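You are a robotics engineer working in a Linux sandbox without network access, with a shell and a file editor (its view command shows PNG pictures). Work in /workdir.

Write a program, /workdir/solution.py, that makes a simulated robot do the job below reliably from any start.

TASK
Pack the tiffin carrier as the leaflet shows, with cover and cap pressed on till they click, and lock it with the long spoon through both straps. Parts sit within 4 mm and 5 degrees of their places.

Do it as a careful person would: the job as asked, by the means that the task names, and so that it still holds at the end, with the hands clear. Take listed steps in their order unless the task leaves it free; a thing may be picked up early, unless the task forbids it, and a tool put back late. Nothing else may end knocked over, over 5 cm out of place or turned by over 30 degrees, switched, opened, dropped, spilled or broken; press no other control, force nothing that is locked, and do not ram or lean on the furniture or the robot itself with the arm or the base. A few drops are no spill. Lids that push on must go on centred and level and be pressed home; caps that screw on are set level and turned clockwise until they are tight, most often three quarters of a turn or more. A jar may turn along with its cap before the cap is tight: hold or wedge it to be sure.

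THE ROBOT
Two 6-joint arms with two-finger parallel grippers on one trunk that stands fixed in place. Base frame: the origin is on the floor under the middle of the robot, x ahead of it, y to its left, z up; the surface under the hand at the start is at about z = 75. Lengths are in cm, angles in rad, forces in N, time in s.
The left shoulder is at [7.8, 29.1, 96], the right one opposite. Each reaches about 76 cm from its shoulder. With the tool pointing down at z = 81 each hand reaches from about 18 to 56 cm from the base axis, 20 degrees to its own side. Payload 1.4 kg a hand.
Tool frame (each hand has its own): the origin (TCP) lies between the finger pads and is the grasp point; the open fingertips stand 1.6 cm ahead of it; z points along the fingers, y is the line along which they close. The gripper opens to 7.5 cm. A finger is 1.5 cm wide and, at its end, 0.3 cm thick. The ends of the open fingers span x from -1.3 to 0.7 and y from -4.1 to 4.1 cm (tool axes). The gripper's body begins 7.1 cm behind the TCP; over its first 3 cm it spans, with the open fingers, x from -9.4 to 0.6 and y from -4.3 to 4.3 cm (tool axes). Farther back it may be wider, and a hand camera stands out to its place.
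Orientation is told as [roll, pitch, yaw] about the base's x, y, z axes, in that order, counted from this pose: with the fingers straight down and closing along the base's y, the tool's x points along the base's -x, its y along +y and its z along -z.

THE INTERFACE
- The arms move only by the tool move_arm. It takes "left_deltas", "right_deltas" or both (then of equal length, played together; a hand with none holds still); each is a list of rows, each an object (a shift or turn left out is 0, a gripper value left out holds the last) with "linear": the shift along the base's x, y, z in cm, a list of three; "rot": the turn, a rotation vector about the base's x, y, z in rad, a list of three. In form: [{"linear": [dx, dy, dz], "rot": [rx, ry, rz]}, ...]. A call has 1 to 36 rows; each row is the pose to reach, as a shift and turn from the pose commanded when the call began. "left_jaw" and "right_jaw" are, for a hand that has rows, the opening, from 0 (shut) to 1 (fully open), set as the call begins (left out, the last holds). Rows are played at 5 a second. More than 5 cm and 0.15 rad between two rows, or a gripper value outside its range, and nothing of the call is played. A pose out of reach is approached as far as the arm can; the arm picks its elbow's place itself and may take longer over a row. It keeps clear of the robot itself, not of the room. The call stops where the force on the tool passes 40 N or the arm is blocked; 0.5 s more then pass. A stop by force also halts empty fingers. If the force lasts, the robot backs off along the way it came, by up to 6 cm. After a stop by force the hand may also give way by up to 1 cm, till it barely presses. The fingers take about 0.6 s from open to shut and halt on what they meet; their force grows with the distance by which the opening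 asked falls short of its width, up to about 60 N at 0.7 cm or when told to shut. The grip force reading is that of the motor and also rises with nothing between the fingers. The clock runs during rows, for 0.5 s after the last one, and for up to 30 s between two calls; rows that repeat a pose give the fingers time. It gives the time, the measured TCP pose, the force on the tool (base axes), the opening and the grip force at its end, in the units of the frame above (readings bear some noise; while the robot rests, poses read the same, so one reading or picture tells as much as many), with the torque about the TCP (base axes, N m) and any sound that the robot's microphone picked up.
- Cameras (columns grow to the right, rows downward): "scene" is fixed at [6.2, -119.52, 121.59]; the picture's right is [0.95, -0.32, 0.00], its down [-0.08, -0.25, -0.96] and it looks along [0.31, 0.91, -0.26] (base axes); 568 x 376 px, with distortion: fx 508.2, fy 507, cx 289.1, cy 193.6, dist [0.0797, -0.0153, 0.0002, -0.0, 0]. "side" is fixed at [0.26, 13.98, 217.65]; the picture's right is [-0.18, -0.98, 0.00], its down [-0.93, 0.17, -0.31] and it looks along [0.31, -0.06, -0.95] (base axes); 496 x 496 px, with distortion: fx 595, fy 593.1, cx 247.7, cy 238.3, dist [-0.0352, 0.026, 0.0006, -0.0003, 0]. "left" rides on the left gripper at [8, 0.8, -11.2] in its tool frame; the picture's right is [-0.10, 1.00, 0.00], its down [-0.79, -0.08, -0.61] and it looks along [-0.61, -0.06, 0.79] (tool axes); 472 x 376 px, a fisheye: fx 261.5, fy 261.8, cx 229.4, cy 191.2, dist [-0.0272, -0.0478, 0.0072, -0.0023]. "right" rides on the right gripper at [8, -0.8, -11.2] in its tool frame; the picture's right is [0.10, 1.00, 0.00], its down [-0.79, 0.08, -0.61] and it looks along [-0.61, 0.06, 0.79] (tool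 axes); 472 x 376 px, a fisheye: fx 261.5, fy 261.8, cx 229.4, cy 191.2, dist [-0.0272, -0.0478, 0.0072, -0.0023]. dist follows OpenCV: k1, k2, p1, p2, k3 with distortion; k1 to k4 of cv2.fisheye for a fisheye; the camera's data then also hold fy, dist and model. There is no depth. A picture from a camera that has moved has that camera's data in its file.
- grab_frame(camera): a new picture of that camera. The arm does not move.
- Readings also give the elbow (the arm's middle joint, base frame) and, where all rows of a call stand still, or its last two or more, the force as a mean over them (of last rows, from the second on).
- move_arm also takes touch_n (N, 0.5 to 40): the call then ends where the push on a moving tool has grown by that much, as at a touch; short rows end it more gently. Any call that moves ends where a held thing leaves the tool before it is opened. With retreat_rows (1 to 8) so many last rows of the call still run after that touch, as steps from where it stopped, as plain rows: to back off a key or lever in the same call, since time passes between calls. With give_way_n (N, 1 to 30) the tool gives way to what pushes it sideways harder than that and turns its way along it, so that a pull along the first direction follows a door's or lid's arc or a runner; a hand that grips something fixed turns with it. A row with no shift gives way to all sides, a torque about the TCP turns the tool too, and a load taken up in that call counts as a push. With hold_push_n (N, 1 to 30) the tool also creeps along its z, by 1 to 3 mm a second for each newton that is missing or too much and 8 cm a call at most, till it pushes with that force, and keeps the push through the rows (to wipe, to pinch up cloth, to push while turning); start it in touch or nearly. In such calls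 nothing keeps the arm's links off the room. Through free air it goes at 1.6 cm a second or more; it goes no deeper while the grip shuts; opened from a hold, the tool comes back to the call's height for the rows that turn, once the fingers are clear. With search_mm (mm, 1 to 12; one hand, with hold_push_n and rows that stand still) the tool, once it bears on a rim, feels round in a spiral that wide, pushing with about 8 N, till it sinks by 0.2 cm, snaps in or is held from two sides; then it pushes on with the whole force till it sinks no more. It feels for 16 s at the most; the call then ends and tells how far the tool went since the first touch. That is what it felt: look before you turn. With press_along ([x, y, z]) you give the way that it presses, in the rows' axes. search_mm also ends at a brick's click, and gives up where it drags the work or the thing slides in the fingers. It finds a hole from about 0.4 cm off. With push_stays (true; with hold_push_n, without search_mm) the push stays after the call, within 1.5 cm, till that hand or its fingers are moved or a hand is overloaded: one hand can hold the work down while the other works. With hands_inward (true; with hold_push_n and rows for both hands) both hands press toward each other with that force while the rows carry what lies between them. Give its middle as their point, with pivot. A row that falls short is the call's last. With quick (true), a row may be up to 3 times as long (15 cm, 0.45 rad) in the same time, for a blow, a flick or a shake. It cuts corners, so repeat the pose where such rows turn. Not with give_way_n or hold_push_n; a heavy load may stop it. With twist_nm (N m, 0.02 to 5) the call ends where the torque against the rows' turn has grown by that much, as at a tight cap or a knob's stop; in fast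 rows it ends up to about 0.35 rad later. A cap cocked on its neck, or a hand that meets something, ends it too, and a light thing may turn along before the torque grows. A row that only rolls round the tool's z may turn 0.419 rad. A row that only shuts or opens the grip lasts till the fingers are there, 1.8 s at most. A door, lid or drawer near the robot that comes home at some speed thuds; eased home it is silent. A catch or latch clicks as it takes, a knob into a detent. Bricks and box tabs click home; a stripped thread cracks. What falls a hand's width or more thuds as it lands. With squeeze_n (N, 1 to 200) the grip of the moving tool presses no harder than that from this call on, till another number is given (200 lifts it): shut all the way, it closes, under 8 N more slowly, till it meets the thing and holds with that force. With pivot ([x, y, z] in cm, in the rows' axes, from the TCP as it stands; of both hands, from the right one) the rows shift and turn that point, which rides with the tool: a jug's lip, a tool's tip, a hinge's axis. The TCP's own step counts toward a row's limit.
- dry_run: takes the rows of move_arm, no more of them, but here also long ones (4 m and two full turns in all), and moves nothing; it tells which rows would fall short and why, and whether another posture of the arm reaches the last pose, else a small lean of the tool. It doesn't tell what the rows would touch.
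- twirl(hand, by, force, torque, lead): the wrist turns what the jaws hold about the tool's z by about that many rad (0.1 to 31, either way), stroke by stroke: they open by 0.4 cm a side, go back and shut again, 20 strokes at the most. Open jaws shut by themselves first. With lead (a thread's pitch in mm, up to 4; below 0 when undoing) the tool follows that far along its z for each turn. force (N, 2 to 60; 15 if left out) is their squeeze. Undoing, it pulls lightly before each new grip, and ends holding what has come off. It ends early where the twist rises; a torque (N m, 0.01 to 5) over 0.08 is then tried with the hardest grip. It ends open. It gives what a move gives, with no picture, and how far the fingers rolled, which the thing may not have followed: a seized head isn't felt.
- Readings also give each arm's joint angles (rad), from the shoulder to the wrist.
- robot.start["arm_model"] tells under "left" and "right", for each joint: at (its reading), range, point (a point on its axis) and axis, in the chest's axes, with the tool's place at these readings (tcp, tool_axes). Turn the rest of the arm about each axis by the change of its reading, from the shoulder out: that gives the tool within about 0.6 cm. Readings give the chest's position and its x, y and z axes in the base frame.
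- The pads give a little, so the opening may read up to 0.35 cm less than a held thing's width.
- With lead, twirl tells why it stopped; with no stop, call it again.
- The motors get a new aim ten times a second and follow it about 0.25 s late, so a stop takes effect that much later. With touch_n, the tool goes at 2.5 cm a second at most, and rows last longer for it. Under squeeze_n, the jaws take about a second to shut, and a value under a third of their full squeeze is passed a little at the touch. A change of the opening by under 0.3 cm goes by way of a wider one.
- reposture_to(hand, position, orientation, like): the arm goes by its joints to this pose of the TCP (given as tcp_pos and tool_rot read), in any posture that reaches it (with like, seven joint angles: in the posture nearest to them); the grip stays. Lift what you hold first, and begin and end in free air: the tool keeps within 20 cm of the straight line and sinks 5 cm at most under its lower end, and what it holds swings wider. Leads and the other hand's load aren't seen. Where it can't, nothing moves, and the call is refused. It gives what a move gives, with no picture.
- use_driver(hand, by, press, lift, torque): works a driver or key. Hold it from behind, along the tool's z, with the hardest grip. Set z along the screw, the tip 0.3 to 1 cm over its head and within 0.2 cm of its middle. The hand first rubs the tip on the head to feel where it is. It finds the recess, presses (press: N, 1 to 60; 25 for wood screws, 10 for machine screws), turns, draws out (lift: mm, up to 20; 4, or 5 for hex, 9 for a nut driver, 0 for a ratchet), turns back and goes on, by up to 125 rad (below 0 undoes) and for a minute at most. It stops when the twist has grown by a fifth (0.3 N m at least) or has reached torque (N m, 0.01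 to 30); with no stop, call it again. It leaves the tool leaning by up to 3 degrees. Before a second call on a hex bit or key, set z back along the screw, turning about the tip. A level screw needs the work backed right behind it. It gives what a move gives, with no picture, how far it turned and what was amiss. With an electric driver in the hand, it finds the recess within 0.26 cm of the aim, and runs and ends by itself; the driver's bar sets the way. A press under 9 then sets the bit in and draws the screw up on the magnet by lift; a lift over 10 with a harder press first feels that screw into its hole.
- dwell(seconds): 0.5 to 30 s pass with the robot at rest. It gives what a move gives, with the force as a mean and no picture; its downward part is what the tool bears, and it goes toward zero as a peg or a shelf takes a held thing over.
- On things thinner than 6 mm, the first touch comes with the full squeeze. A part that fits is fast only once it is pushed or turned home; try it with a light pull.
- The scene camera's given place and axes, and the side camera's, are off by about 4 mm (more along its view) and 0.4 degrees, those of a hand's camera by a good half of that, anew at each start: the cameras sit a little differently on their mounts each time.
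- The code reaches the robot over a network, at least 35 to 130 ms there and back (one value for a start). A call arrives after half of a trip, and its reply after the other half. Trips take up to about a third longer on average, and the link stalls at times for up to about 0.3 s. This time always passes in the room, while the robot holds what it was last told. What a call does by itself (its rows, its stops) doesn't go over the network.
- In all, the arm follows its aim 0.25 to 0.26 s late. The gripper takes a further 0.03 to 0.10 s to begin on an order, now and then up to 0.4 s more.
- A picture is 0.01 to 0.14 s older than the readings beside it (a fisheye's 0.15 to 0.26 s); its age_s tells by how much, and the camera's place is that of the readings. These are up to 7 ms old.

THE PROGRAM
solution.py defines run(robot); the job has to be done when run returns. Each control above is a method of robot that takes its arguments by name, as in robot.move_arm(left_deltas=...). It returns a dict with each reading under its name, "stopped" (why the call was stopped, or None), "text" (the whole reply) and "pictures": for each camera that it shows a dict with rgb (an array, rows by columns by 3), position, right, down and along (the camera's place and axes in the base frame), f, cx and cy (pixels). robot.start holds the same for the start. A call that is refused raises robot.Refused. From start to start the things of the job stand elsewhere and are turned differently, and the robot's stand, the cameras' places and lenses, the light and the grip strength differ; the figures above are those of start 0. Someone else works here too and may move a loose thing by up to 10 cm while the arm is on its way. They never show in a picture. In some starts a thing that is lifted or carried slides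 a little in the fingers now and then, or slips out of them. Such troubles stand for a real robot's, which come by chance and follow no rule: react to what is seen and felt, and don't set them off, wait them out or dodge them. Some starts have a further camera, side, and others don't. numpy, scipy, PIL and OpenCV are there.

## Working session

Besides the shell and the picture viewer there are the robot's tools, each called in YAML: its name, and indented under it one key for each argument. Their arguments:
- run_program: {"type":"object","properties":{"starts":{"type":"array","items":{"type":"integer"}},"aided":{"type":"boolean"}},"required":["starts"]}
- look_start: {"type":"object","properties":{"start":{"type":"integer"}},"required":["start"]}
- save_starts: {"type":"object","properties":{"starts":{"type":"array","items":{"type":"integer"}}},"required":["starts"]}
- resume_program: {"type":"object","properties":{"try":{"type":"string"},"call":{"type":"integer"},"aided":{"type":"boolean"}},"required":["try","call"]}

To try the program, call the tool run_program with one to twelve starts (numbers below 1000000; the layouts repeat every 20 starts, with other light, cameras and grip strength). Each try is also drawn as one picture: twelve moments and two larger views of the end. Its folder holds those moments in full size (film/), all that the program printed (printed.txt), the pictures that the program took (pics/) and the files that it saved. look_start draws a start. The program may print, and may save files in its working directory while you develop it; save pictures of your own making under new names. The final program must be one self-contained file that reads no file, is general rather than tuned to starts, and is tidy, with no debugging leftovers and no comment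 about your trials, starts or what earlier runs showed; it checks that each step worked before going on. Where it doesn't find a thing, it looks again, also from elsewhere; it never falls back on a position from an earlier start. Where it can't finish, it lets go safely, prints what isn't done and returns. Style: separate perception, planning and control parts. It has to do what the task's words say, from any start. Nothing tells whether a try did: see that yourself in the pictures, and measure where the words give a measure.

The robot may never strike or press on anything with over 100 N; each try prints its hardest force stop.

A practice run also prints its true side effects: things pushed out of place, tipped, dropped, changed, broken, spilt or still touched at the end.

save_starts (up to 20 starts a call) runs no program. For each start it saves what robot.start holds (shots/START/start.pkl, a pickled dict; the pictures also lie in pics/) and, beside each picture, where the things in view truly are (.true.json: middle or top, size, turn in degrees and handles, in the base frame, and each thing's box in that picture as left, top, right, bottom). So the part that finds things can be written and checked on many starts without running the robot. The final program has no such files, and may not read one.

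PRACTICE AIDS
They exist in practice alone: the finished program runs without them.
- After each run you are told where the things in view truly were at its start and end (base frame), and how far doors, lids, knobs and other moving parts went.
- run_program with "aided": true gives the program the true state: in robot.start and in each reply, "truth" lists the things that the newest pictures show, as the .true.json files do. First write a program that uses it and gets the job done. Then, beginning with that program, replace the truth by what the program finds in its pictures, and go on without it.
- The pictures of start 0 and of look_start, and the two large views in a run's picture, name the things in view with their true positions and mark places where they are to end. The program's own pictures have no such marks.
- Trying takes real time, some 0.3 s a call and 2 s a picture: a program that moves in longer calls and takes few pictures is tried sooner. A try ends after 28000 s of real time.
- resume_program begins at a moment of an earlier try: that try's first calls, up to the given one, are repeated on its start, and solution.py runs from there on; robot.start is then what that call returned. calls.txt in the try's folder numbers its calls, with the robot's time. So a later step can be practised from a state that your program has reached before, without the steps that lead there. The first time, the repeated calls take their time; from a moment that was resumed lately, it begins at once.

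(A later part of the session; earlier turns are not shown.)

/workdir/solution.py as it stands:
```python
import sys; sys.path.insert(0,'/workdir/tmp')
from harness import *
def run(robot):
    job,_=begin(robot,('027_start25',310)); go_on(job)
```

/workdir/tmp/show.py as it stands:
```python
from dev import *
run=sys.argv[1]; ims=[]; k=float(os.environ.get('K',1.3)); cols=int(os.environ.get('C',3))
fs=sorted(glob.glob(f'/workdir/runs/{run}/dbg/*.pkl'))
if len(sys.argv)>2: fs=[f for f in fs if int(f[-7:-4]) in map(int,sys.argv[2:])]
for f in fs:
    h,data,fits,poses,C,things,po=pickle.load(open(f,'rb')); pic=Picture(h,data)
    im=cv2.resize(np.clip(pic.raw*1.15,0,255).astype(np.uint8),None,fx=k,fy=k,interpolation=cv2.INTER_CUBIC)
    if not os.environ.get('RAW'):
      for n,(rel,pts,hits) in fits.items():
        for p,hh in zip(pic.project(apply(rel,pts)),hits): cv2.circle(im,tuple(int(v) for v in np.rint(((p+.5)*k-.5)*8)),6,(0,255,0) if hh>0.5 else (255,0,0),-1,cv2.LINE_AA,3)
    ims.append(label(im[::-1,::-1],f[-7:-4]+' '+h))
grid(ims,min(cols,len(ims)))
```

```bash
cd /workdir; cut -c1-170 runs/028_start25/calls.log | grep -v "^\[ck" | head -100
```

```text
311 repo l 0 {'hand': 'left', 'position': [36.49, -2.14, 91.64], 'orientation': [0.023, -0.773, -1.298], 'like': [0.714, 0.253, 0.0, 1.934, 0.262, 1.196, -0.438]} [36.47,
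312 move l 4 {'left_jaw': 0.0} [36.47, -2.14, 91.67] [0.5, -0.2, 0.0] 0.0  
313 move l 4 {'left_jaw': 0.2} [36.46, -2.14, 91.67] [0.2, -0.5, 0.3] 1.5  
314 move l 9  [36.45, -2.04, 94.13] [-0.4, 0.3, -0.3] 1.5  
315 move r 4 {'right_jaw': 0.2} [23.93, -45.81, 103.75] [-0.7, -0.1, -1.3] 1.53  
317 move l 27  [24.54, 46.24, 103.4] [0.9, 0.2, -0.9] 1.5  
319 move r 24  [34.45, -4.53, 94.65] [-0.7, -0.9, -0.4] 1.53  
320 look r  board1 0.95/42/3 board2 0.96/62/2 dal 0.36/93/1 rice 0.86/120/2 bread 0.85/193/2 pot 0.92/85/2 frame 0.92/177/2 spoon 0.91/76/1
322 move r 17  [34.44, -1.82, 95.02] [-0.1, 0.0, -1.0] 1.53  
323 look r  board1 0.96/85/1 board2 0.96/77/2 lid 0.88/196/3 dal 0.37/82/1 rice 0.82/107/4 bread 0.84/209/2 pot 0.90/85/2 frame 0.87/168/1 spoon 0.89/105/4
== find cap True (array([37.31, -6.12, 86.07]), array([ 0.13, -0.95, -0.28]))
323 look r  cap 0.78/94/0 board1 0.96/84/1 board2 0.96/77/1 lid 0.87/196/2 dal 0.33/80/0 rice 0.81/106/2 bread 0.85/200/1 pot 0.90/85/1 frame 0.87/167/0 spoon 0.89/105/4
== pick cap left 9.2 ('odd', 1.4, 4.2, array([ 0.1 , -0.67, -0.73]))
325 move r 31  [24.12, -45.55, 103.15] [0.5, -0.7, -0.4] 1.53  
327 move l 27 {'left_jaw': 0.7466666666666666} [37.01, -5.45, 93.8] [-0.8, 0.1, -0.6] 5.58  
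328 look l  cap 0.76/60/0 board1 0.94/64/2 lid 0.93/139/2 bread 0.84/119/9 pot 0.94/63/1 frame 0.96/108/3 spoon 0.97/101/1
329 move l 8  [36.95, -5.44, 91.26] [-0.1, -0.4, 0.9] 5.58  
330 look l  cap 0.66/40/0 board1 0.97/59/2 lid 0.83/44/1 bread 0.90/163/6 pot 0.94/40/1 frame 0.90/107/3 spoon 0.96/101/1
331 move l 10  [36.9, -5.51, 88.85] [-0.5, 0.1, 1.7] 5.58  
332 move l 9  [37.03, -5.76, 88.79] [-1.5, 3.9, 8.4] 5.54  
333 move l 4 {'left_jaw': 0.0} [37.23, -5.84, 87.96] [-0.1, -0.5, 2.0] 0.0  
!! TROUBLE the fingers missed the cap
334 move l 4 {'left_jaw': 0.2} [37.03, -5.91, 87.88] [-0.8, 0.4, -0.6] 1.5  
335 move l 16  [37.34, -5.6, 94.42] [-0.4, -0.7, -0.3] 1.5  
336 move r 4 {'right_jaw': 0.20400000000000001} [23.98, -45.41, 103.15] [0.0, 0.4, -0.1] 1.53  
338 move l 27  [24.73, 46.41, 103.34] [-0.1, 0.0, -0.2] 1.5  
340 move r 28  [34.5, -5.33, 94.91] [-1.1, -0.7, -0.3] 1.53  
341 look r  board1 0.96/85/1 board2 0.98/90/1 lid 0.91/125/1 dal 0.32/105/8 rice 0.74/125/22 bread 0.74/181/52 pot 0.60/84/3 frame 0.80/165/7 spoon 0.82/131/0
343 move r 25  [32.49, -12.24, 92.58] [0.3, 0.0, 0.1] 1.53  
344 look r  board1 0.95/36/1 board2 0.96/53/1 dal 0.69/120/13 rice 0.82/121/13 bread 0.77/161/27 pot 0.85/52/6 frame 0.81/204/2 spoon 0.90/54/3
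== find cap True (array([36.81, -6.23, 86.19]), array([-0.07, -0.88, -0.48]))
344 look r  cap 0.69/29/1 board1 0.95/36/1 board2 0.96/53/1 dal 0.70/120/10 rice 0.82/122/6 bread 0.82/158/19 pot 0.91/48/4 frame 0.82/205/2 spoon 0.90/54/3
== pick cap left 7.9 ('odd', 2.0, 0.95, array([ 0.29,  0.06, -0.96]))
346 move r 26  [23.99, -45.42, 102.97] [-0.6, 1.0, -1.7] 1.53  
348 move l 25 {'left_jaw': 0.39333333333333337} [35.96, 17.05, 97.03] [-0.8, 0.3, 0.2] 2.89  
349 move l 25 {'left_jaw': 0.39333333333333337} [36.45, -8.07, 95.48] [-2.1, 2.7, -0.8] 2.89  
350 look l  cap 0.87/87/5 board1 0.90/48/5 board2 0.95/49/3 lid 0.93/208/5 rice 0.59/22/4 bread 0.68/139/31 pot 0.95/82/26 frame 0.84/93/7 spoon 0.97/75/3
351 move l 12  [36.28, -8.46, 90.67] [0.3, 0.1, 0.2] 2.89  
352 look l  cap 0.78/59/1 board1 0.95/41/2 board2 0.92/37/1 lid 0.91/190/3 dal 0.54/23/2 rice 0.35/22/4 bread 0.64/133/24 pot 0.96/83/22 frame 0.90/93/3 spoon 0.94/31/0
353 move l 6  [36.26, -8.38, 90.33] [-1.8, -0.2, -0.6] 2.89  
354 move l 6  [36.08, -8.52, 89.58] [0.0, -0.7, -0.2] 2.89  
355 move l 9  [36.12, -8.45, 88.64] [-0.6, -0.2, 0.6] 2.89  
356 move l 4 {'left_jaw': 0.0} [36.23, -8.27, 88.66] [-0.8, 1.1, 1.6] 1.05  
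357 move l 19  [36.3, -7.99, 93.55] [0.1, 0.2, -2.1] 1.05  
358 look l  cap 0.51/65/9 board1 0.95/44/1 board2 0.90/43/1 lid 0.95/207/1 rice 0.12/25/1 bread 0.21/134/1 pot 0.22/77/1 frame 0.46/92/5 spoon 0.96/55/1
!! TROUBLE the cap is not seen in the hand
359 move l 4 {'left_jaw': 0.0} [36.32, -7.99, 93.57] [0.4, 0.4, -2.8] 1.05  
360 move r 4 {'right_jaw': 0.20400000000000001} [24.07, -45.52, 103.09] [-0.2, 0.2, 0.0] 1.53  
== down cap [38.44 14.49 77.54] tilt 0.98 cost 3.9
362 move l 29  [31.85, 5.57, 96.43] [0.7, 0.3, -1.4] 1.05  
363 move l 29  [35.93, 12.87, 96.75] [1.4, -0.5, -1.5] 1.05  
364 move l 29  [38.58, 14.8, 84.27] [-1.4, 0.5, 9.3] 1.12  
365 look l  cap* 0.64/53/2 board2 0.63/55/6 dal 0.25/88/2 rice 0.46/59/1 frame 0.32/63/0
366 move l 16  [39.56, 14.91, 83.8] [2.1, 2.0, 12.0] 1.02  
367 move l 24  [38.41, 14.78, 81.55] [0.5, 0.4, 8.7] 0.78  
368 move l 4 {'left_jaw': 0.6533333333333334} [38.35, 15.45, 81.8] [-1.3, 1.7, 14.3] 4.79  
369 move l 17  [35.92, 15.29, 82.61] [1.0, 0.1, -0.1] 4.9  
370 move l 15  [36.03, 15.56, 88.43] [0.5, -0.1, -1.7] 4.9  
372 move l 29  [39.74, 13.58, 89.22] [-2.0, 0.3, -0.2] 4.9  
373 look l  board1 0.78/24/0 board2 0.80/60/3 lid 0.90/135/2 dal 0.13/112/1 rice 0.24/103/1 bread 0.18/212/9 pot 0.07/25/0 frame 0.33/188/3
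375 move l 15  [39.12, 14.15, 89.63] [0.9, -0.6, 0.2] 4.9  
376 look l  board2 0.75/52/0 dal 0.01/48/0 rice 0.04/37/0 frame 0.12/39/0
== find cap True (array([43.67, 14.63, 76.9 ]), array([-0.73, -0.69, -0.05]))
376 look l  cap 0.74/86/1 board2 0.75/52/0 dal 0.01/48/0 rice 0.04/37/0 frame 0.12/39/0
== pick cap left 0.6 ('odd', 2.0, 4.2, array([ 0.22,  0.2 , -0.96]))
378 move l 30 {'left_jaw': 0.8266666666666667} [43.16, 13.67, 83.7] [-0.3, 1.2, 0.5] 6.19  
379 look l  cap* 0.50/73/18 board2 0.85/81/2
!! TROUBLE the cap is not where it was
380 move l 4 {'left_jaw': 0.8253333333333334} [43.17, 13.66, 83.71] [-1.3, 0.9, 0.3] 6.19  
381 move r 4 {'right_jaw': 0.20400000000000001} [24.08, -45.59, 103.12] [-0.2, 0.0, -0.1] 1.53  
383 move l 21  [43.36, 13.56, 90.8] [0.2, 0.0, -0.2] 6.19  
384 look l  board1 0.88/34/0 board2 0.78/56/1 lid 0.96/95/1 dal 0.14/102/1 rice 0.22/96/0 bread 0.16/184/3 pot 0.12/43/0 frame 0.40/195/5 spoon 0.92/91/0
386 move l 15  [42.78, 14.21, 90.86] [1.8, -0.7, 0.8] 6.19  
387 look l  board2 0.79/54/1 dal 0.15/62/0 rice 0.13/24/0 frame 0.20/52/1
== find cap True (array([43.34, 15.11, 78.05]), array([-0.79, -0.59,  0.13]))
387 look l  cap 0.85/68/3 board2 0.79/54/2 dal 0.14/63/0 rice 0.18/25/0 frame 0.17/52/1
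== pick cap left -0.2 ('odd', 2.0, 4.2, array([ 0.54,  0.41, -0.73]))
389 move l 21 {'left_jaw': 0.8266666666666667} [42.8, 13.95, 88.12] [0.8, -0.2, -0.2] 6.19  
390 move l 21 {'left_jaw': 0.8266666666666667} [41.26, 15.1, 85.0] [0.2, 2.9, 0.9] 6.19  
391 look l  cap 0.73/71/1 board2 0.86/93/4
392 move l 9  [42.26, 13.57, 82.76] [-0.3, -0.2, 0.5] 6.19  
393 look l  cap 0.59/68/2 board2 0.87/93/2
394 move l 6  [42.12, 13.81, 82.4] [1.1, -0.3, -0.1] 6.19  
395 move l 6  [42.1, 13.66, 82.56] [0.4, 0.2, 0.4] 6.19  
396 move l 6  [42.06, 13.67, 82.48] [0.3, 0.5, 0.6] 6.19  
397 move l 6  [42.15, 13.71, 82.72] [0.2, -0.1, 1.7] 6.19  
398 move l 10  [42.33, 13.57, 81.35] [-1.8, 2.0, 10.4] 6.19  
399 move l 13  [42.47, 13.16, 80.91] [-0.4, 4.6, 17.7] 6.19  
400 move l 4 {'left_jaw': 0.0} [42.76, 13.06, 81.1] [-3.1, 4.0, 18.6] 0.78  
!! TROUBLE the fingers missed the cap
401 move l 4 {'left_jaw': 0.2} [42.84, 13.08, 81.4] [0.4, 1.3, 3.0] 1.46 [0.6  0.48 2.   0.31 2.21 1.11] ["left hand out of reach, approached as far as the arm can: row 1
402 move l 8  [42.97, 12.83, 81.32] [1.2, 0.0, 2.2] 1.46  
403 move r 4 {'right_jaw': 0.20400000000000001} [24.08, -45.59, 103.12] [-0.4, 0.5, -0.1] 1.53  
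404 repo l 0 {'hand': 'left', 'position': [42.97, 12.83, 81.32], 'orientation': [-0.154, -0.704, 0.7], 'like': [0.59, 0.454, 0.0, 2.056, 0.225, 2.178, 1.103]} [43.01, 12.
406 move l 29  [43.13, 14.01, 91.86] [-1.4, 0.9, -0.6] 1.46  
407 look l  board1 0.92/75/1 board2 0.96/59/0 lid 0.94/112/1 dal 0.16/102/0 rice 0.18/93/1 bread 0.15/194/0 pot 0.08/47/0 frame 0.42/194/7 spoon 0.95/102/0
409 move l 15  [42.1, 14.86, 91.86] [1.1, -0.4, 0.6] 1.46  
410 look l  board2 0.89/56/0 dal 0.20/65/1 rice 0.21/62/0 bread 0.32/72/1 frame 0.33/97/1
== find cap True (array([43.41, 15.06, 78.23]), array([ 0.76, -0.52, -0.38]))
410 look l  cap 0.79/97/0 board2 0.89/56/0 dal 0.18/65/1 rice 0.21/62/0 bread 0.33/72/1 frame 0.32/96/1
```

```bash
cd /workdir/tmp; export OMP_NUM_THREADS=1 OPENBLAS_NUM_THREADS=1; RAW=1 K=1.1 python3 show.py 028_start25 328 330 341 350 352 358 && echo ok
```

```text
ok
```

View /workdir/tmp/a.jpg

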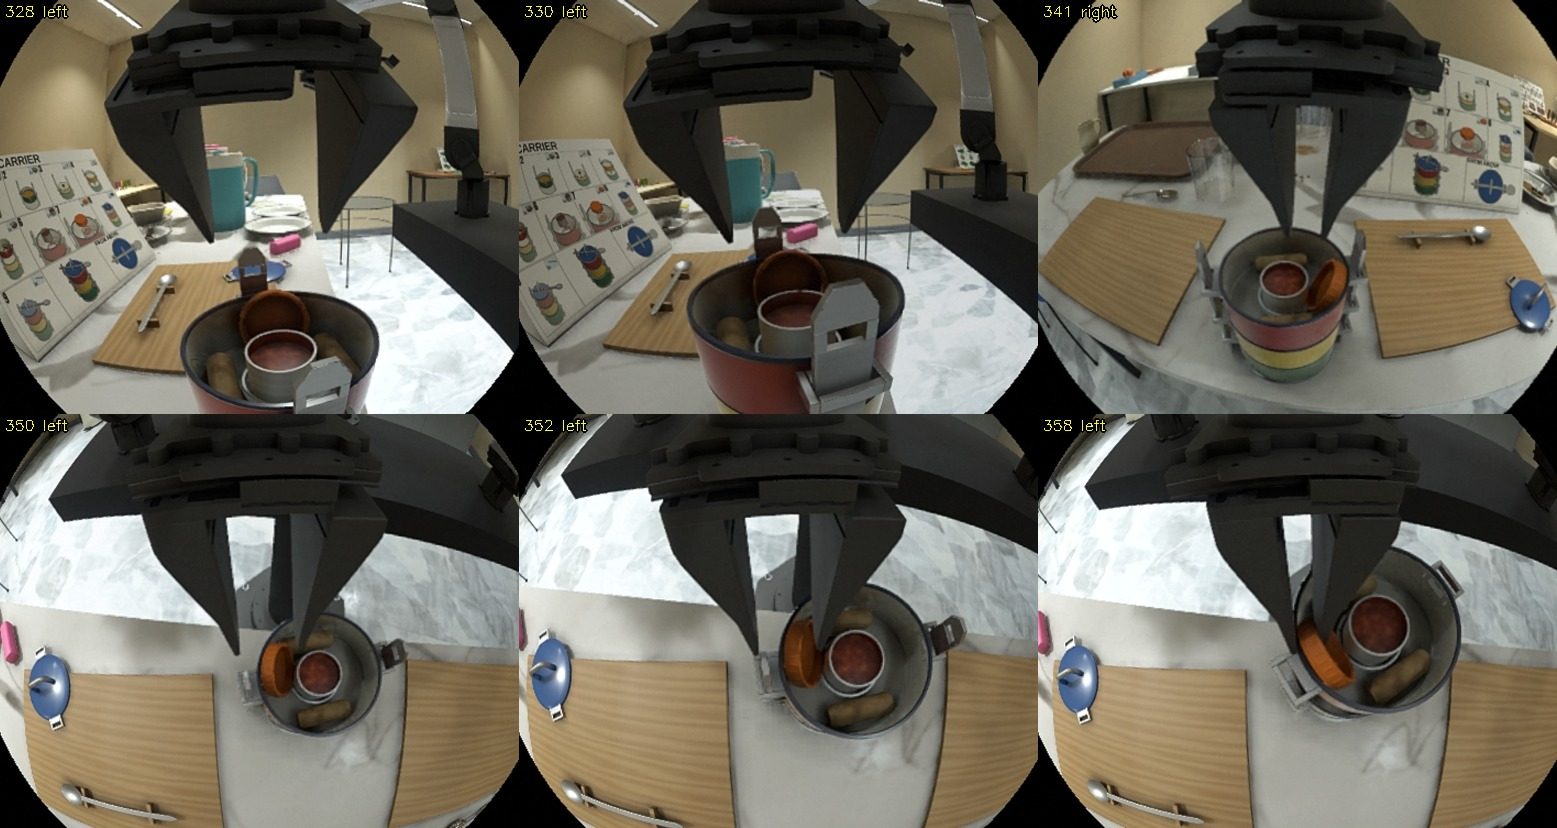

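```bash
cd /workdir; ls; wc -l src/*; cat tmp/build.sh tmp/devsol.sh; cat tmp/harness.py
```

```text
pics
runs
shots
solution.py
src
start0
tmp
   112 src/a_geometry.py
   182 src/b_shapes.py
   209 src/c_models.py
   203 src/d_fit.py
    95 src/e_kinematics.py
   261 src/f_world.py
   267 src/g_find.py
   131 src/h_grips.py
   387 src/i_plan.py
   140 src/k_arm.py
   166 src/l_rig.py
   122 src/m_watch.py
   137 src/n_fitting.py
   138 src/o_handling.py
   115 src/p_job.py
  2665 total
#!/bin/bash
cat /workdir/src/*.py > /workdir/solution.py; python3 -m pyflakes /workdir/solution.py 2>/dev/null; wc /workdir/solution.py
#!/bin/bash
# devsol.sh  [RUN CALL]
if [ -z "$1" ]; then
cat > /workdir/solution.py <<F
import sys; sys.path.insert(0,'/workdir/tmp')
from harness import *
def run(robot):
    job,_=begin(robot); job.run()
F
else
cat > /workdir/solution.py <<F
import sys; sys.path.insert(0,'/workdir/tmp')
from harness import *
def run(robot):
    job,_=begin(robot,('$1',$2)); go_on(job)
F
fi
from dev import *
import dev, traceback
BUDGET=700
class Budget(BaseException): pass
class Spy:
    def __init__(s,robot,base=0):
        s.r=robot; s.n=s.base=base; s.start=robot.start; s.Refused=robot.Refused; s.truth={}; s.log=open('calls.log','a'); s.pics=0; s.things=None
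    def __getattr__(s,k):
        f=getattr(s.r,k)
        def g(**kw):
            s.n+=1
            if s.n>s.base+BUDGET: raise Budget()
            r=f(**kw)
            if k=='dry_run':
                if 'short' in r['text']: print(s.n,'dry',list(kw),re.sub(r'(, \d+)+','',r['text'])[:130],file=s.log,flush=True)
                return r
            if r.get('truth'):
                tr=r['truth']; s.things=tr['things'] if isinstance(tr,dict) else tr; s.truth=true_poses(s.things)
            if k=='grab_frame': s.pics+=1
            else:
                h='left' if 'left_deltas' in kw or kw.get('hand')=='left' else 'right'
                snd=[l for l in r['text'].split('\n') if l.strip() and not re.match(r'(time_s|(left|right)_[a-z_ ]*|chest [a-z]*|truth|\w+ joints allow.*of):',l)]+([r['stopped']] if r.get('stopped') else [])
                print(s.n,k[:4],h[0],len(kw.get(h+'_deltas',[])),{a:b for a,b in kw.items() if 'deltas' not in a and b is not None} or '',r[h+'_tcp_pos'],r[h+'_force'],r[h+'_opening'],np.array(r[h+'_joint angles'])[[0,1,3,4,5,6]] if snd else '',snd or '',file=s.log,flush=True)
            s.last=r
            return r
        return g
    def __reduce__(s): return (dict,())
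SPY=None; JOB=None
def log(*a): print(*a,file=SPY.log if SPY else sys.stdout,flush=True)
_fit=World.fit; _obs=Watch.observe
def observe(self,view,names):
    fits={}; tried={}
    def rec(w,v,n):
        f=_fit(w,v,n)
        if f is not None and (n not in fits or agreement(f)>agreement(fits[n])+.08): fits[n]=f; tried[n]=tried.get(n,-1)+1
        return f
    World.fit=rec
    try: q=_obs(self,view,names)
    finally: World.fit=_fit
    W=self.world; s=''
    for n,f in fits.items(): s+=' %s%s %.2f/%d/%.0f'%(n,'*'*tried[n],f.share(),f.count,f.surprise)
    log(SPY.n,'look',view.hand[0],s)
    os.makedirs('dbg',exist_ok=True)
    pickle.dump((view.hand,view.picture.data,{n:(f.relative,f.scan.edges.points,f.hits) for n,f in fits.items()},{n:W.pose(n) for n in list(W.local)+list(HANDS)},W.camera(view.hand),getattr(SPY,'things',None),view.postures),open('dbg/%03d.pkl'%SPY.n,'wb'))
    return q
Watch.observe=observe
_pi=Picture.__init__
def pinit(self,camera,data): _pi(self,camera,data); self.data=data
Picture.__init__=pinit
def after(cls,meth,fn):
    old=getattr(cls,meth)
    def new(self,*a,**k):
        r=old(self,*a,**k); fn(self,r,*a); return r
    setattr(cls,meth,new)
def before(cls,meth,fn):
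    old=getattr(cls,meth)
    def new(self,*a,**k):
        fn(self,*a); return old(self,*a,**k)
    setattr(cls,meth,new)
def state(F,r=None):
    rel,sp=F.world.between(F.base,F.name); k=[1,1,1,100,100,100]
    log('      ',F.name,twist_between(F.seat,rel)*k,'sd',np.sqrt(np.diag(sp))*k,('tip',F.misses(SPOON_TIP*X)) if F.name=='spoon' else '')
after(Fitting,'look',state)
before(Handling,'pick',lambda J,t:log('== pick',t.name,t.hand,'%.1f'%t.cost,'final' if t.final else ('odd',t.spare,width_of(t.name,t.grip),(J.world.pose(t.name)@t.grip)[:3,2]) if t.goal is None else t.goal[:3,3]))
after(Handling,'pick',lambda J,r,t:(log('   held',twist_between(inverse(t.grip),J.world.local[t.name])),checkpoint(JOB,t=t)))
after(Handling,'seat',lambda J,r,t:log('== seated',t.name,J.world.local[t.name][:3,3],'%.3f'%tilt_of(J.world.local[t.name]),SPY.truth.get(t.name,[np.eye(4)])[0][:3,3]-SPY.truth.get('frame',[np.eye(4)])[0][:3,3]))
after(Handling,'seat',lambda J,r,t:checkpoint(JOB))
before(Handling,'set_down',lambda J,t:log('== down',t.name,t.goal[:3,3],'tilt %.2f cost %.1f'%(tilt_of(t.goal),t.cost)))
after(Handling,'set_down',lambda J,r,t:checkpoint(JOB))
after(Watch,'discover',lambda J,r:checkpoint(JOB))
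before(Handling,'recover',lambda J:checkpoint(JOB))
after(Finder,'find',lambda F,r,n,*a:log('== find',n,r,(F.world.pose(n)[:3,3],F.world.pose(n)[:3,2]) if r else '') if len(F.world.local)==11 or not r else None)
_ti=Trouble.__init__
def tinit(self,*a): _ti(self,*a); log('!! TROUBLE',*a)
Trouble.__init__=tinit
def checkpoint(job,**extra):
    os.makedirs('ck',exist_ok=True); pickle.dump((job,extra),open('ck/%03d.pkl'%SPY.n,'wb')); log('[ck %d]'%SPY.n)
def begin(robot,resume=None):
    global SPY,JOB
    if resume is None:
        SPY=Spy(robot); JOB=Job(SPY); return JOB,{}
    run,n=resume; SPY=Spy(robot,n)
    job,extra=pickle.load(open('/workdir/runs/%s/ck/%03d.pkl'%(run,n),'rb')); job.rig.robot=SPY
    for a in job.rig.arms.values(): a.robot=SPY
    if not hasattr(job,'hands'):
        job.hands=Handling(job.watch); job.transfer=None; job.planner.__init__(job.world); job.todo=[n for n in ORDER if job.world.parent[n] in (None,)+HANDS]; job.hands.clicked={n for n in PRESSED if n not in job.todo}
    JOB=job; job.planner.__dict__.setdefault('failed',[]); job.watch.__dict__.setdefault('surveys',0)
    return job,extra
def go_on(job):
    job.watch.discover=lambda:None
    if any(a.astray for a in job.rig.arms.values()) or job.watch.lost: job.transfer=None; job.hands.recover()
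    if len(job.todo)<len(ORDER) or job.world.parent['dal']: job.place_frame=lambda:True
    job.run()
_gs=lambda self:{k:v for k,v in self.__dict__.items() if k not in ('discover','place_frame')}
Job.__getstate__=_gs; Watch.__getstate__=_gs
def spy(): return SPY
_lg=Job.let_go
def let_go(self): traceback.print_exc(file=SPY.log); _lg(self)
Job.let_go=let_go
_run=Job.run
def run_(self):
    try: _run(self)
    except Budget: print('BUDGET spent',self.todo)
Job.run=run_
```

```bash
cd /workdir; cat src/p_job.py src/o_handling.py
```

```text
# ======================================================================================
# The job.
# ======================================================================================

class Job:
    MOST_TROUBLES, MOST_ROUNDS = 12, 36

    def __init__(self, robot):
        self.rig = Rig(robot)
        self.world, self.planner, self.watch = self.rig.world, self.rig.planner, Watch(self.rig)
        self.hands = Handling(self.watch)
        self.todo, self.transfer = list(ORDER), None

    def run(self):
        try:
            self.watch.discover()
            self.persist(self.place_frame)
            while self.todo:
                self.persist(self.pack, self.todo[0])
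                del self.todo[0]
            self.persist(self.inspect)
        except Exception as trouble:
            print('Stopped:', trouble)
            self.let_go()
        print('Not done: ' + ', '.join(self.todo) if self.todo else 'The carrier is packed and locked.')

    def persist(self, step, *arguments):
        """Repeats a step till it reports that its aim is met, clearing up after each trouble."""
        troubled, troubles, self.planner.barred = False, 0, []
        for _ in range(self.MOST_ROUNDS):
            try:
                if troubled:
                    self.hands.recover()
                    troubled = False
                self.watch.catch_up()
                if step(*arguments):
                    return
            except Trouble as trouble:
                troubled, troubles = True, troubles + 1
                if troubles > self.MOST_TROUBLES:
                    raise
                print('Taking it up again:', trouble)
                if self.transfer:
                    self.planner.failed.append(self.transfer)
                    self.transfer = None
        raise Trouble('too many attempts')

    def carry_out(self, transfer):
        self.transfer = transfer
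        if transfer is None:
            raise Trouble('no way to go on was found')
        if self.world.parent[transfer.name] not in HANDS:
            self.hands.pick(transfer)
            if transfer.final or transfer.goal is None:
                return
        if transfer.final:
            self.hands.seat(transfer)
        else:
            self.hands.set_down(transfer)
        self.transfer = None

    def place_frame(self):
        """Gets the frame to a place where all parts can be brought to it."""
        if self.transfer is None and 'frame' in self.hands.put_down and self.planner.stands_level('frame'):
            return True
        transfer = self.planner.toward_station()
        if transfer is None and self.world.parent['frame'] is None:
            return True
        self.carry_out(transfer)
        return False

    def pack(self, name):
        if self.hands.is_home(name):
            return True
        transfer = self.planner.toward_seat(name)
        if transfer is None:
            self.planner.barred = []
            self.watch.lost.update({name} - set(self.world.held()))
        self.carry_out(transfer)
        return False

    def inspect(self):
        """A last look at the finished carrier, with the hands clear of it."""
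        if not self.pack('spoon'):
            return False
        for view in self.watch.views_of(self.world.pose('lid')[:3, 3], 24, 1):
            self.watch.observe(view, ['frame', 'lid', 'spoon'])
        for hand in HANDS:
            self.watch.park(hand)
        self.todo = [name for name in ORDER if not self.hands.is_home(name)]
        return 'spoon' not in self.todo

    def let_go(self):
        """Puts down whatever is held and takes both hands away."""
        for attempt in range(5):
            try:
                self.hands.recover()
                for name in self.world.held():
                    transfer = self.planner.to_spot(name) if attempt < 3 else None
                    if transfer is None:
                        self.hands.leave_here(name)
                        self.hands.recover()
                    else:
                        self.carry_out(transfer)
                for hand in HANDS:
                    self.watch.park(hand)
                return
            except Trouble as trouble:
                print('While letting go:', trouble)


def run(robot):
    Job(robot).run()


# ======================================================================================
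# Control 5: taking things up and putting them down.
# ======================================================================================

class Handling:
    def __init__(self, watch):
        self.watch, self.rig, self.world, self.planner = watch, watch.rig, watch.world, watch.planner
        self.fitting, self.clicked, self.put_down = None, set(), set()

    def confirm(self, hand, name):
        self.world.shake(name, 0.08)
        if self.watch.glance([hand], name)[name] <= GOOD:
            self.watch.lost.add(name)
            raise Trouble('the %s is not where it was' % name)
        if self.world.parent[name] is None:
            self.world.settle(name)

    def holds(self, hand, name):
        width = width_of(name, inverse(self.world.pose(name)) @ self.world.pose(hand))
        return max(0.4 * width, width - 1.0) < self.rig.arms[hand].opening < width + 0.6

    def is_home(self, name):
        """Whether a part was last seen at its seat, and clicked if it has to."""
        if self.world.parent[name] != SEATS[name][0] or name in self.watch.lost or (name in PRESSED and name not in self.clicked):
            return False
        shift, turned = seat_error(name, self.world.local[name])
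        return name in PRESSED or (shift < 0.36 and turned < 0.075)

    def pick(self, transfer):
        rig, world, name, hand, grip = self.rig, self.world, transfer.name, transfer.hand, transfer.grip

        def above(height):
            return shifted(world.pose(name) @ grip, Z * height)
        self.watch.park(other_hand(hand))
        clear = apply(world.pose(name), cloud_of(name))[:, 2].max() - apply(above(0), (0.7, 0, 1.6))[2] + 0.8
        top, odd = max(self.planner.lift(name), clear + 1), transfer.goal is None
        rig.travel(hand, above(top), width_of(name, grip) + transfer.spare, (hand, np.array([above(top), above(top / 2), above(0)])))
        self.confirm(hand, name)
        for height in np.linspace(top, clear, int((top - clear) / 5.5) + 2)[1:]:
            rig.go(hand, above(height))
            self.confirm(hand, name)
        rig.trim(hand, above(clear), np.eye(4), (0.15, 0.1, 0.3, 0.03, 0.03, 0.02), -Z)
        rig.go(hand, above(0.9), 0.8, free=not odd)
        rig.go(hand, above(-0.45 if odd or name == 'spoon' else 0), 0.5, free=not odd and name != 'spoon')
        rig.grip(hand, 0)
        if not self.holds(hand, name):
            self.watch.lost.add(name)
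            raise Trouble('the fingers missed the %s' % name)
        rise = (1.2 if name == 'frame' else 2.5) if world.parent[name] is None else odd * top
        world.attach(name, hand)
        world.shake(name, 0.5 if odd else 0.15)
        rig.arms[hand].bear(MASSES[name], apply(world.local[name], Z))
        if rise:
            rig.go(hand, shifted(world.pose(hand), Z * rise), 0.8, free=not odd)
        if self.watch.glance([hand], name)[name] <= GOOD:
            raise Trouble('the %s is not seen in the hand' % name)

    def release(self, hand, name, parent):
        rig, world = self.rig, self.world
        world.attach(name, parent)
        rig.arms[hand].bear(0.0)
        rig.grip(hand, max(rig.arms[hand].opening, WIDTHS[name] - 0.3) + RELEASE_SPARE)
        world.shake(name, 0.1)

    def set_down(self, transfer):
        rig, world, name, hand = self.rig, self.world, transfer.name, transfer.hand

        def above(height):
            return shifted(transfer.goal, Z * height) @ inverse(world.local[name])
        rig.travel(hand, above(1.5))
        self.watch.glance([hand], name)
        if free_room(name, transfer.goal[None], self.planner.obstacles())[0] < 0.5:
            raise Trouble('the spot for the %s is no longer free' % name)
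        ground = -self.planner.footroom(hand, above(0)) if name == 'spoon' else 0.0
        rig.go(hand, above(ground + 0.3), 0.5)
        rig.arms[hand].bear(0.0)
        rig.go(hand, above(ground - 0.3), 0.4, free=False)
        self.release(hand, name, None)
        self.put_down.add(name)
        aslant = tilt_of(transfer.goal) > 0.01
        if aslant or name == 'spoon':
            world.lower(name, 0.3)
        if aslant:
            self.watch.lost.add(name)
            rig.go(hand, world.pose(hand) @ pose(-2.5 * Z), 0.6)
        rig.go(hand, shifted(world.pose(hand), Z * Planner.HOVER))
        if not aslant:
            self.confirm(hand, name)

    def leave_here(self, name):
        """Lowers a held thing straight down till it touches something, and lets go of it."""
        rig, world, hand = self.rig, self.world, self.world.parent[name]
        rig.line(hand, shifted(world.pose(hand), -Z * self.planner.footroom(hand, world.pose(hand))), 0.5, free=False, touch_n=5)
        self.release(hand, name, None)

    def seat(self, transfer):
        self.fitting = Fitting(self.watch, transfer)
        self.fitting.bring_in()
        self.leave_seated()

    def leave_seated(self):
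        """Lets go of a part at its seat, draws the hand away and looks how the part sits."""
        fitting, self.fitting = self.fitting, None
        name, hand = fitting.name, fitting.hand
        if self.rig.arms[hand].clicked:
            self.clicked.add(name)
        self.release(hand, name, fitting.base)
        seen = self.watch.glance(fitting.eyes, name, 'frame')[name]
        self.rig.go(hand, shifted(self.world.pose(hand), Z * self.planner.lift(name)), 1.0)
        if max(seen, self.watch.glance(fitting.eyes, name, 'frame')[name]) <= GOOD:
            self.watch.lost.add(name)

    def recover(self):
        """After a trouble: finds out what the hands still hold, and gets them up into free air."""
        rig, world = self.rig, self.world
        for hand in HANDS:
            rig.steady(hand)
            for name in world.children(hand):
                rig.grip(hand, 0)
                if not self.holds(hand, name):
                    rig.arms[hand].bear(0.0)
                    world.lower(name, 3.0)
                    self.watch.lost.add(name)
        fitting = self.fitting
        if fitting and world.parent[fitting.name] == fitting.hand:
            if fitting.name in PRESSED and rig.arms[fitting.hand].clicked:
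                self.leave_seated()
            else:
                fitting.withdraw()
        self.fitting = None
        for hand in HANDS:
            if not world.children(hand):
                rig.grip(hand, max(rig.arms[hand].opening, 1.5))
                rise = self.planner.headroom(hand)
                if rise > 0:
                    rig.go(hand, shifted(world.pose(hand), Z * rise), 1.0)
```

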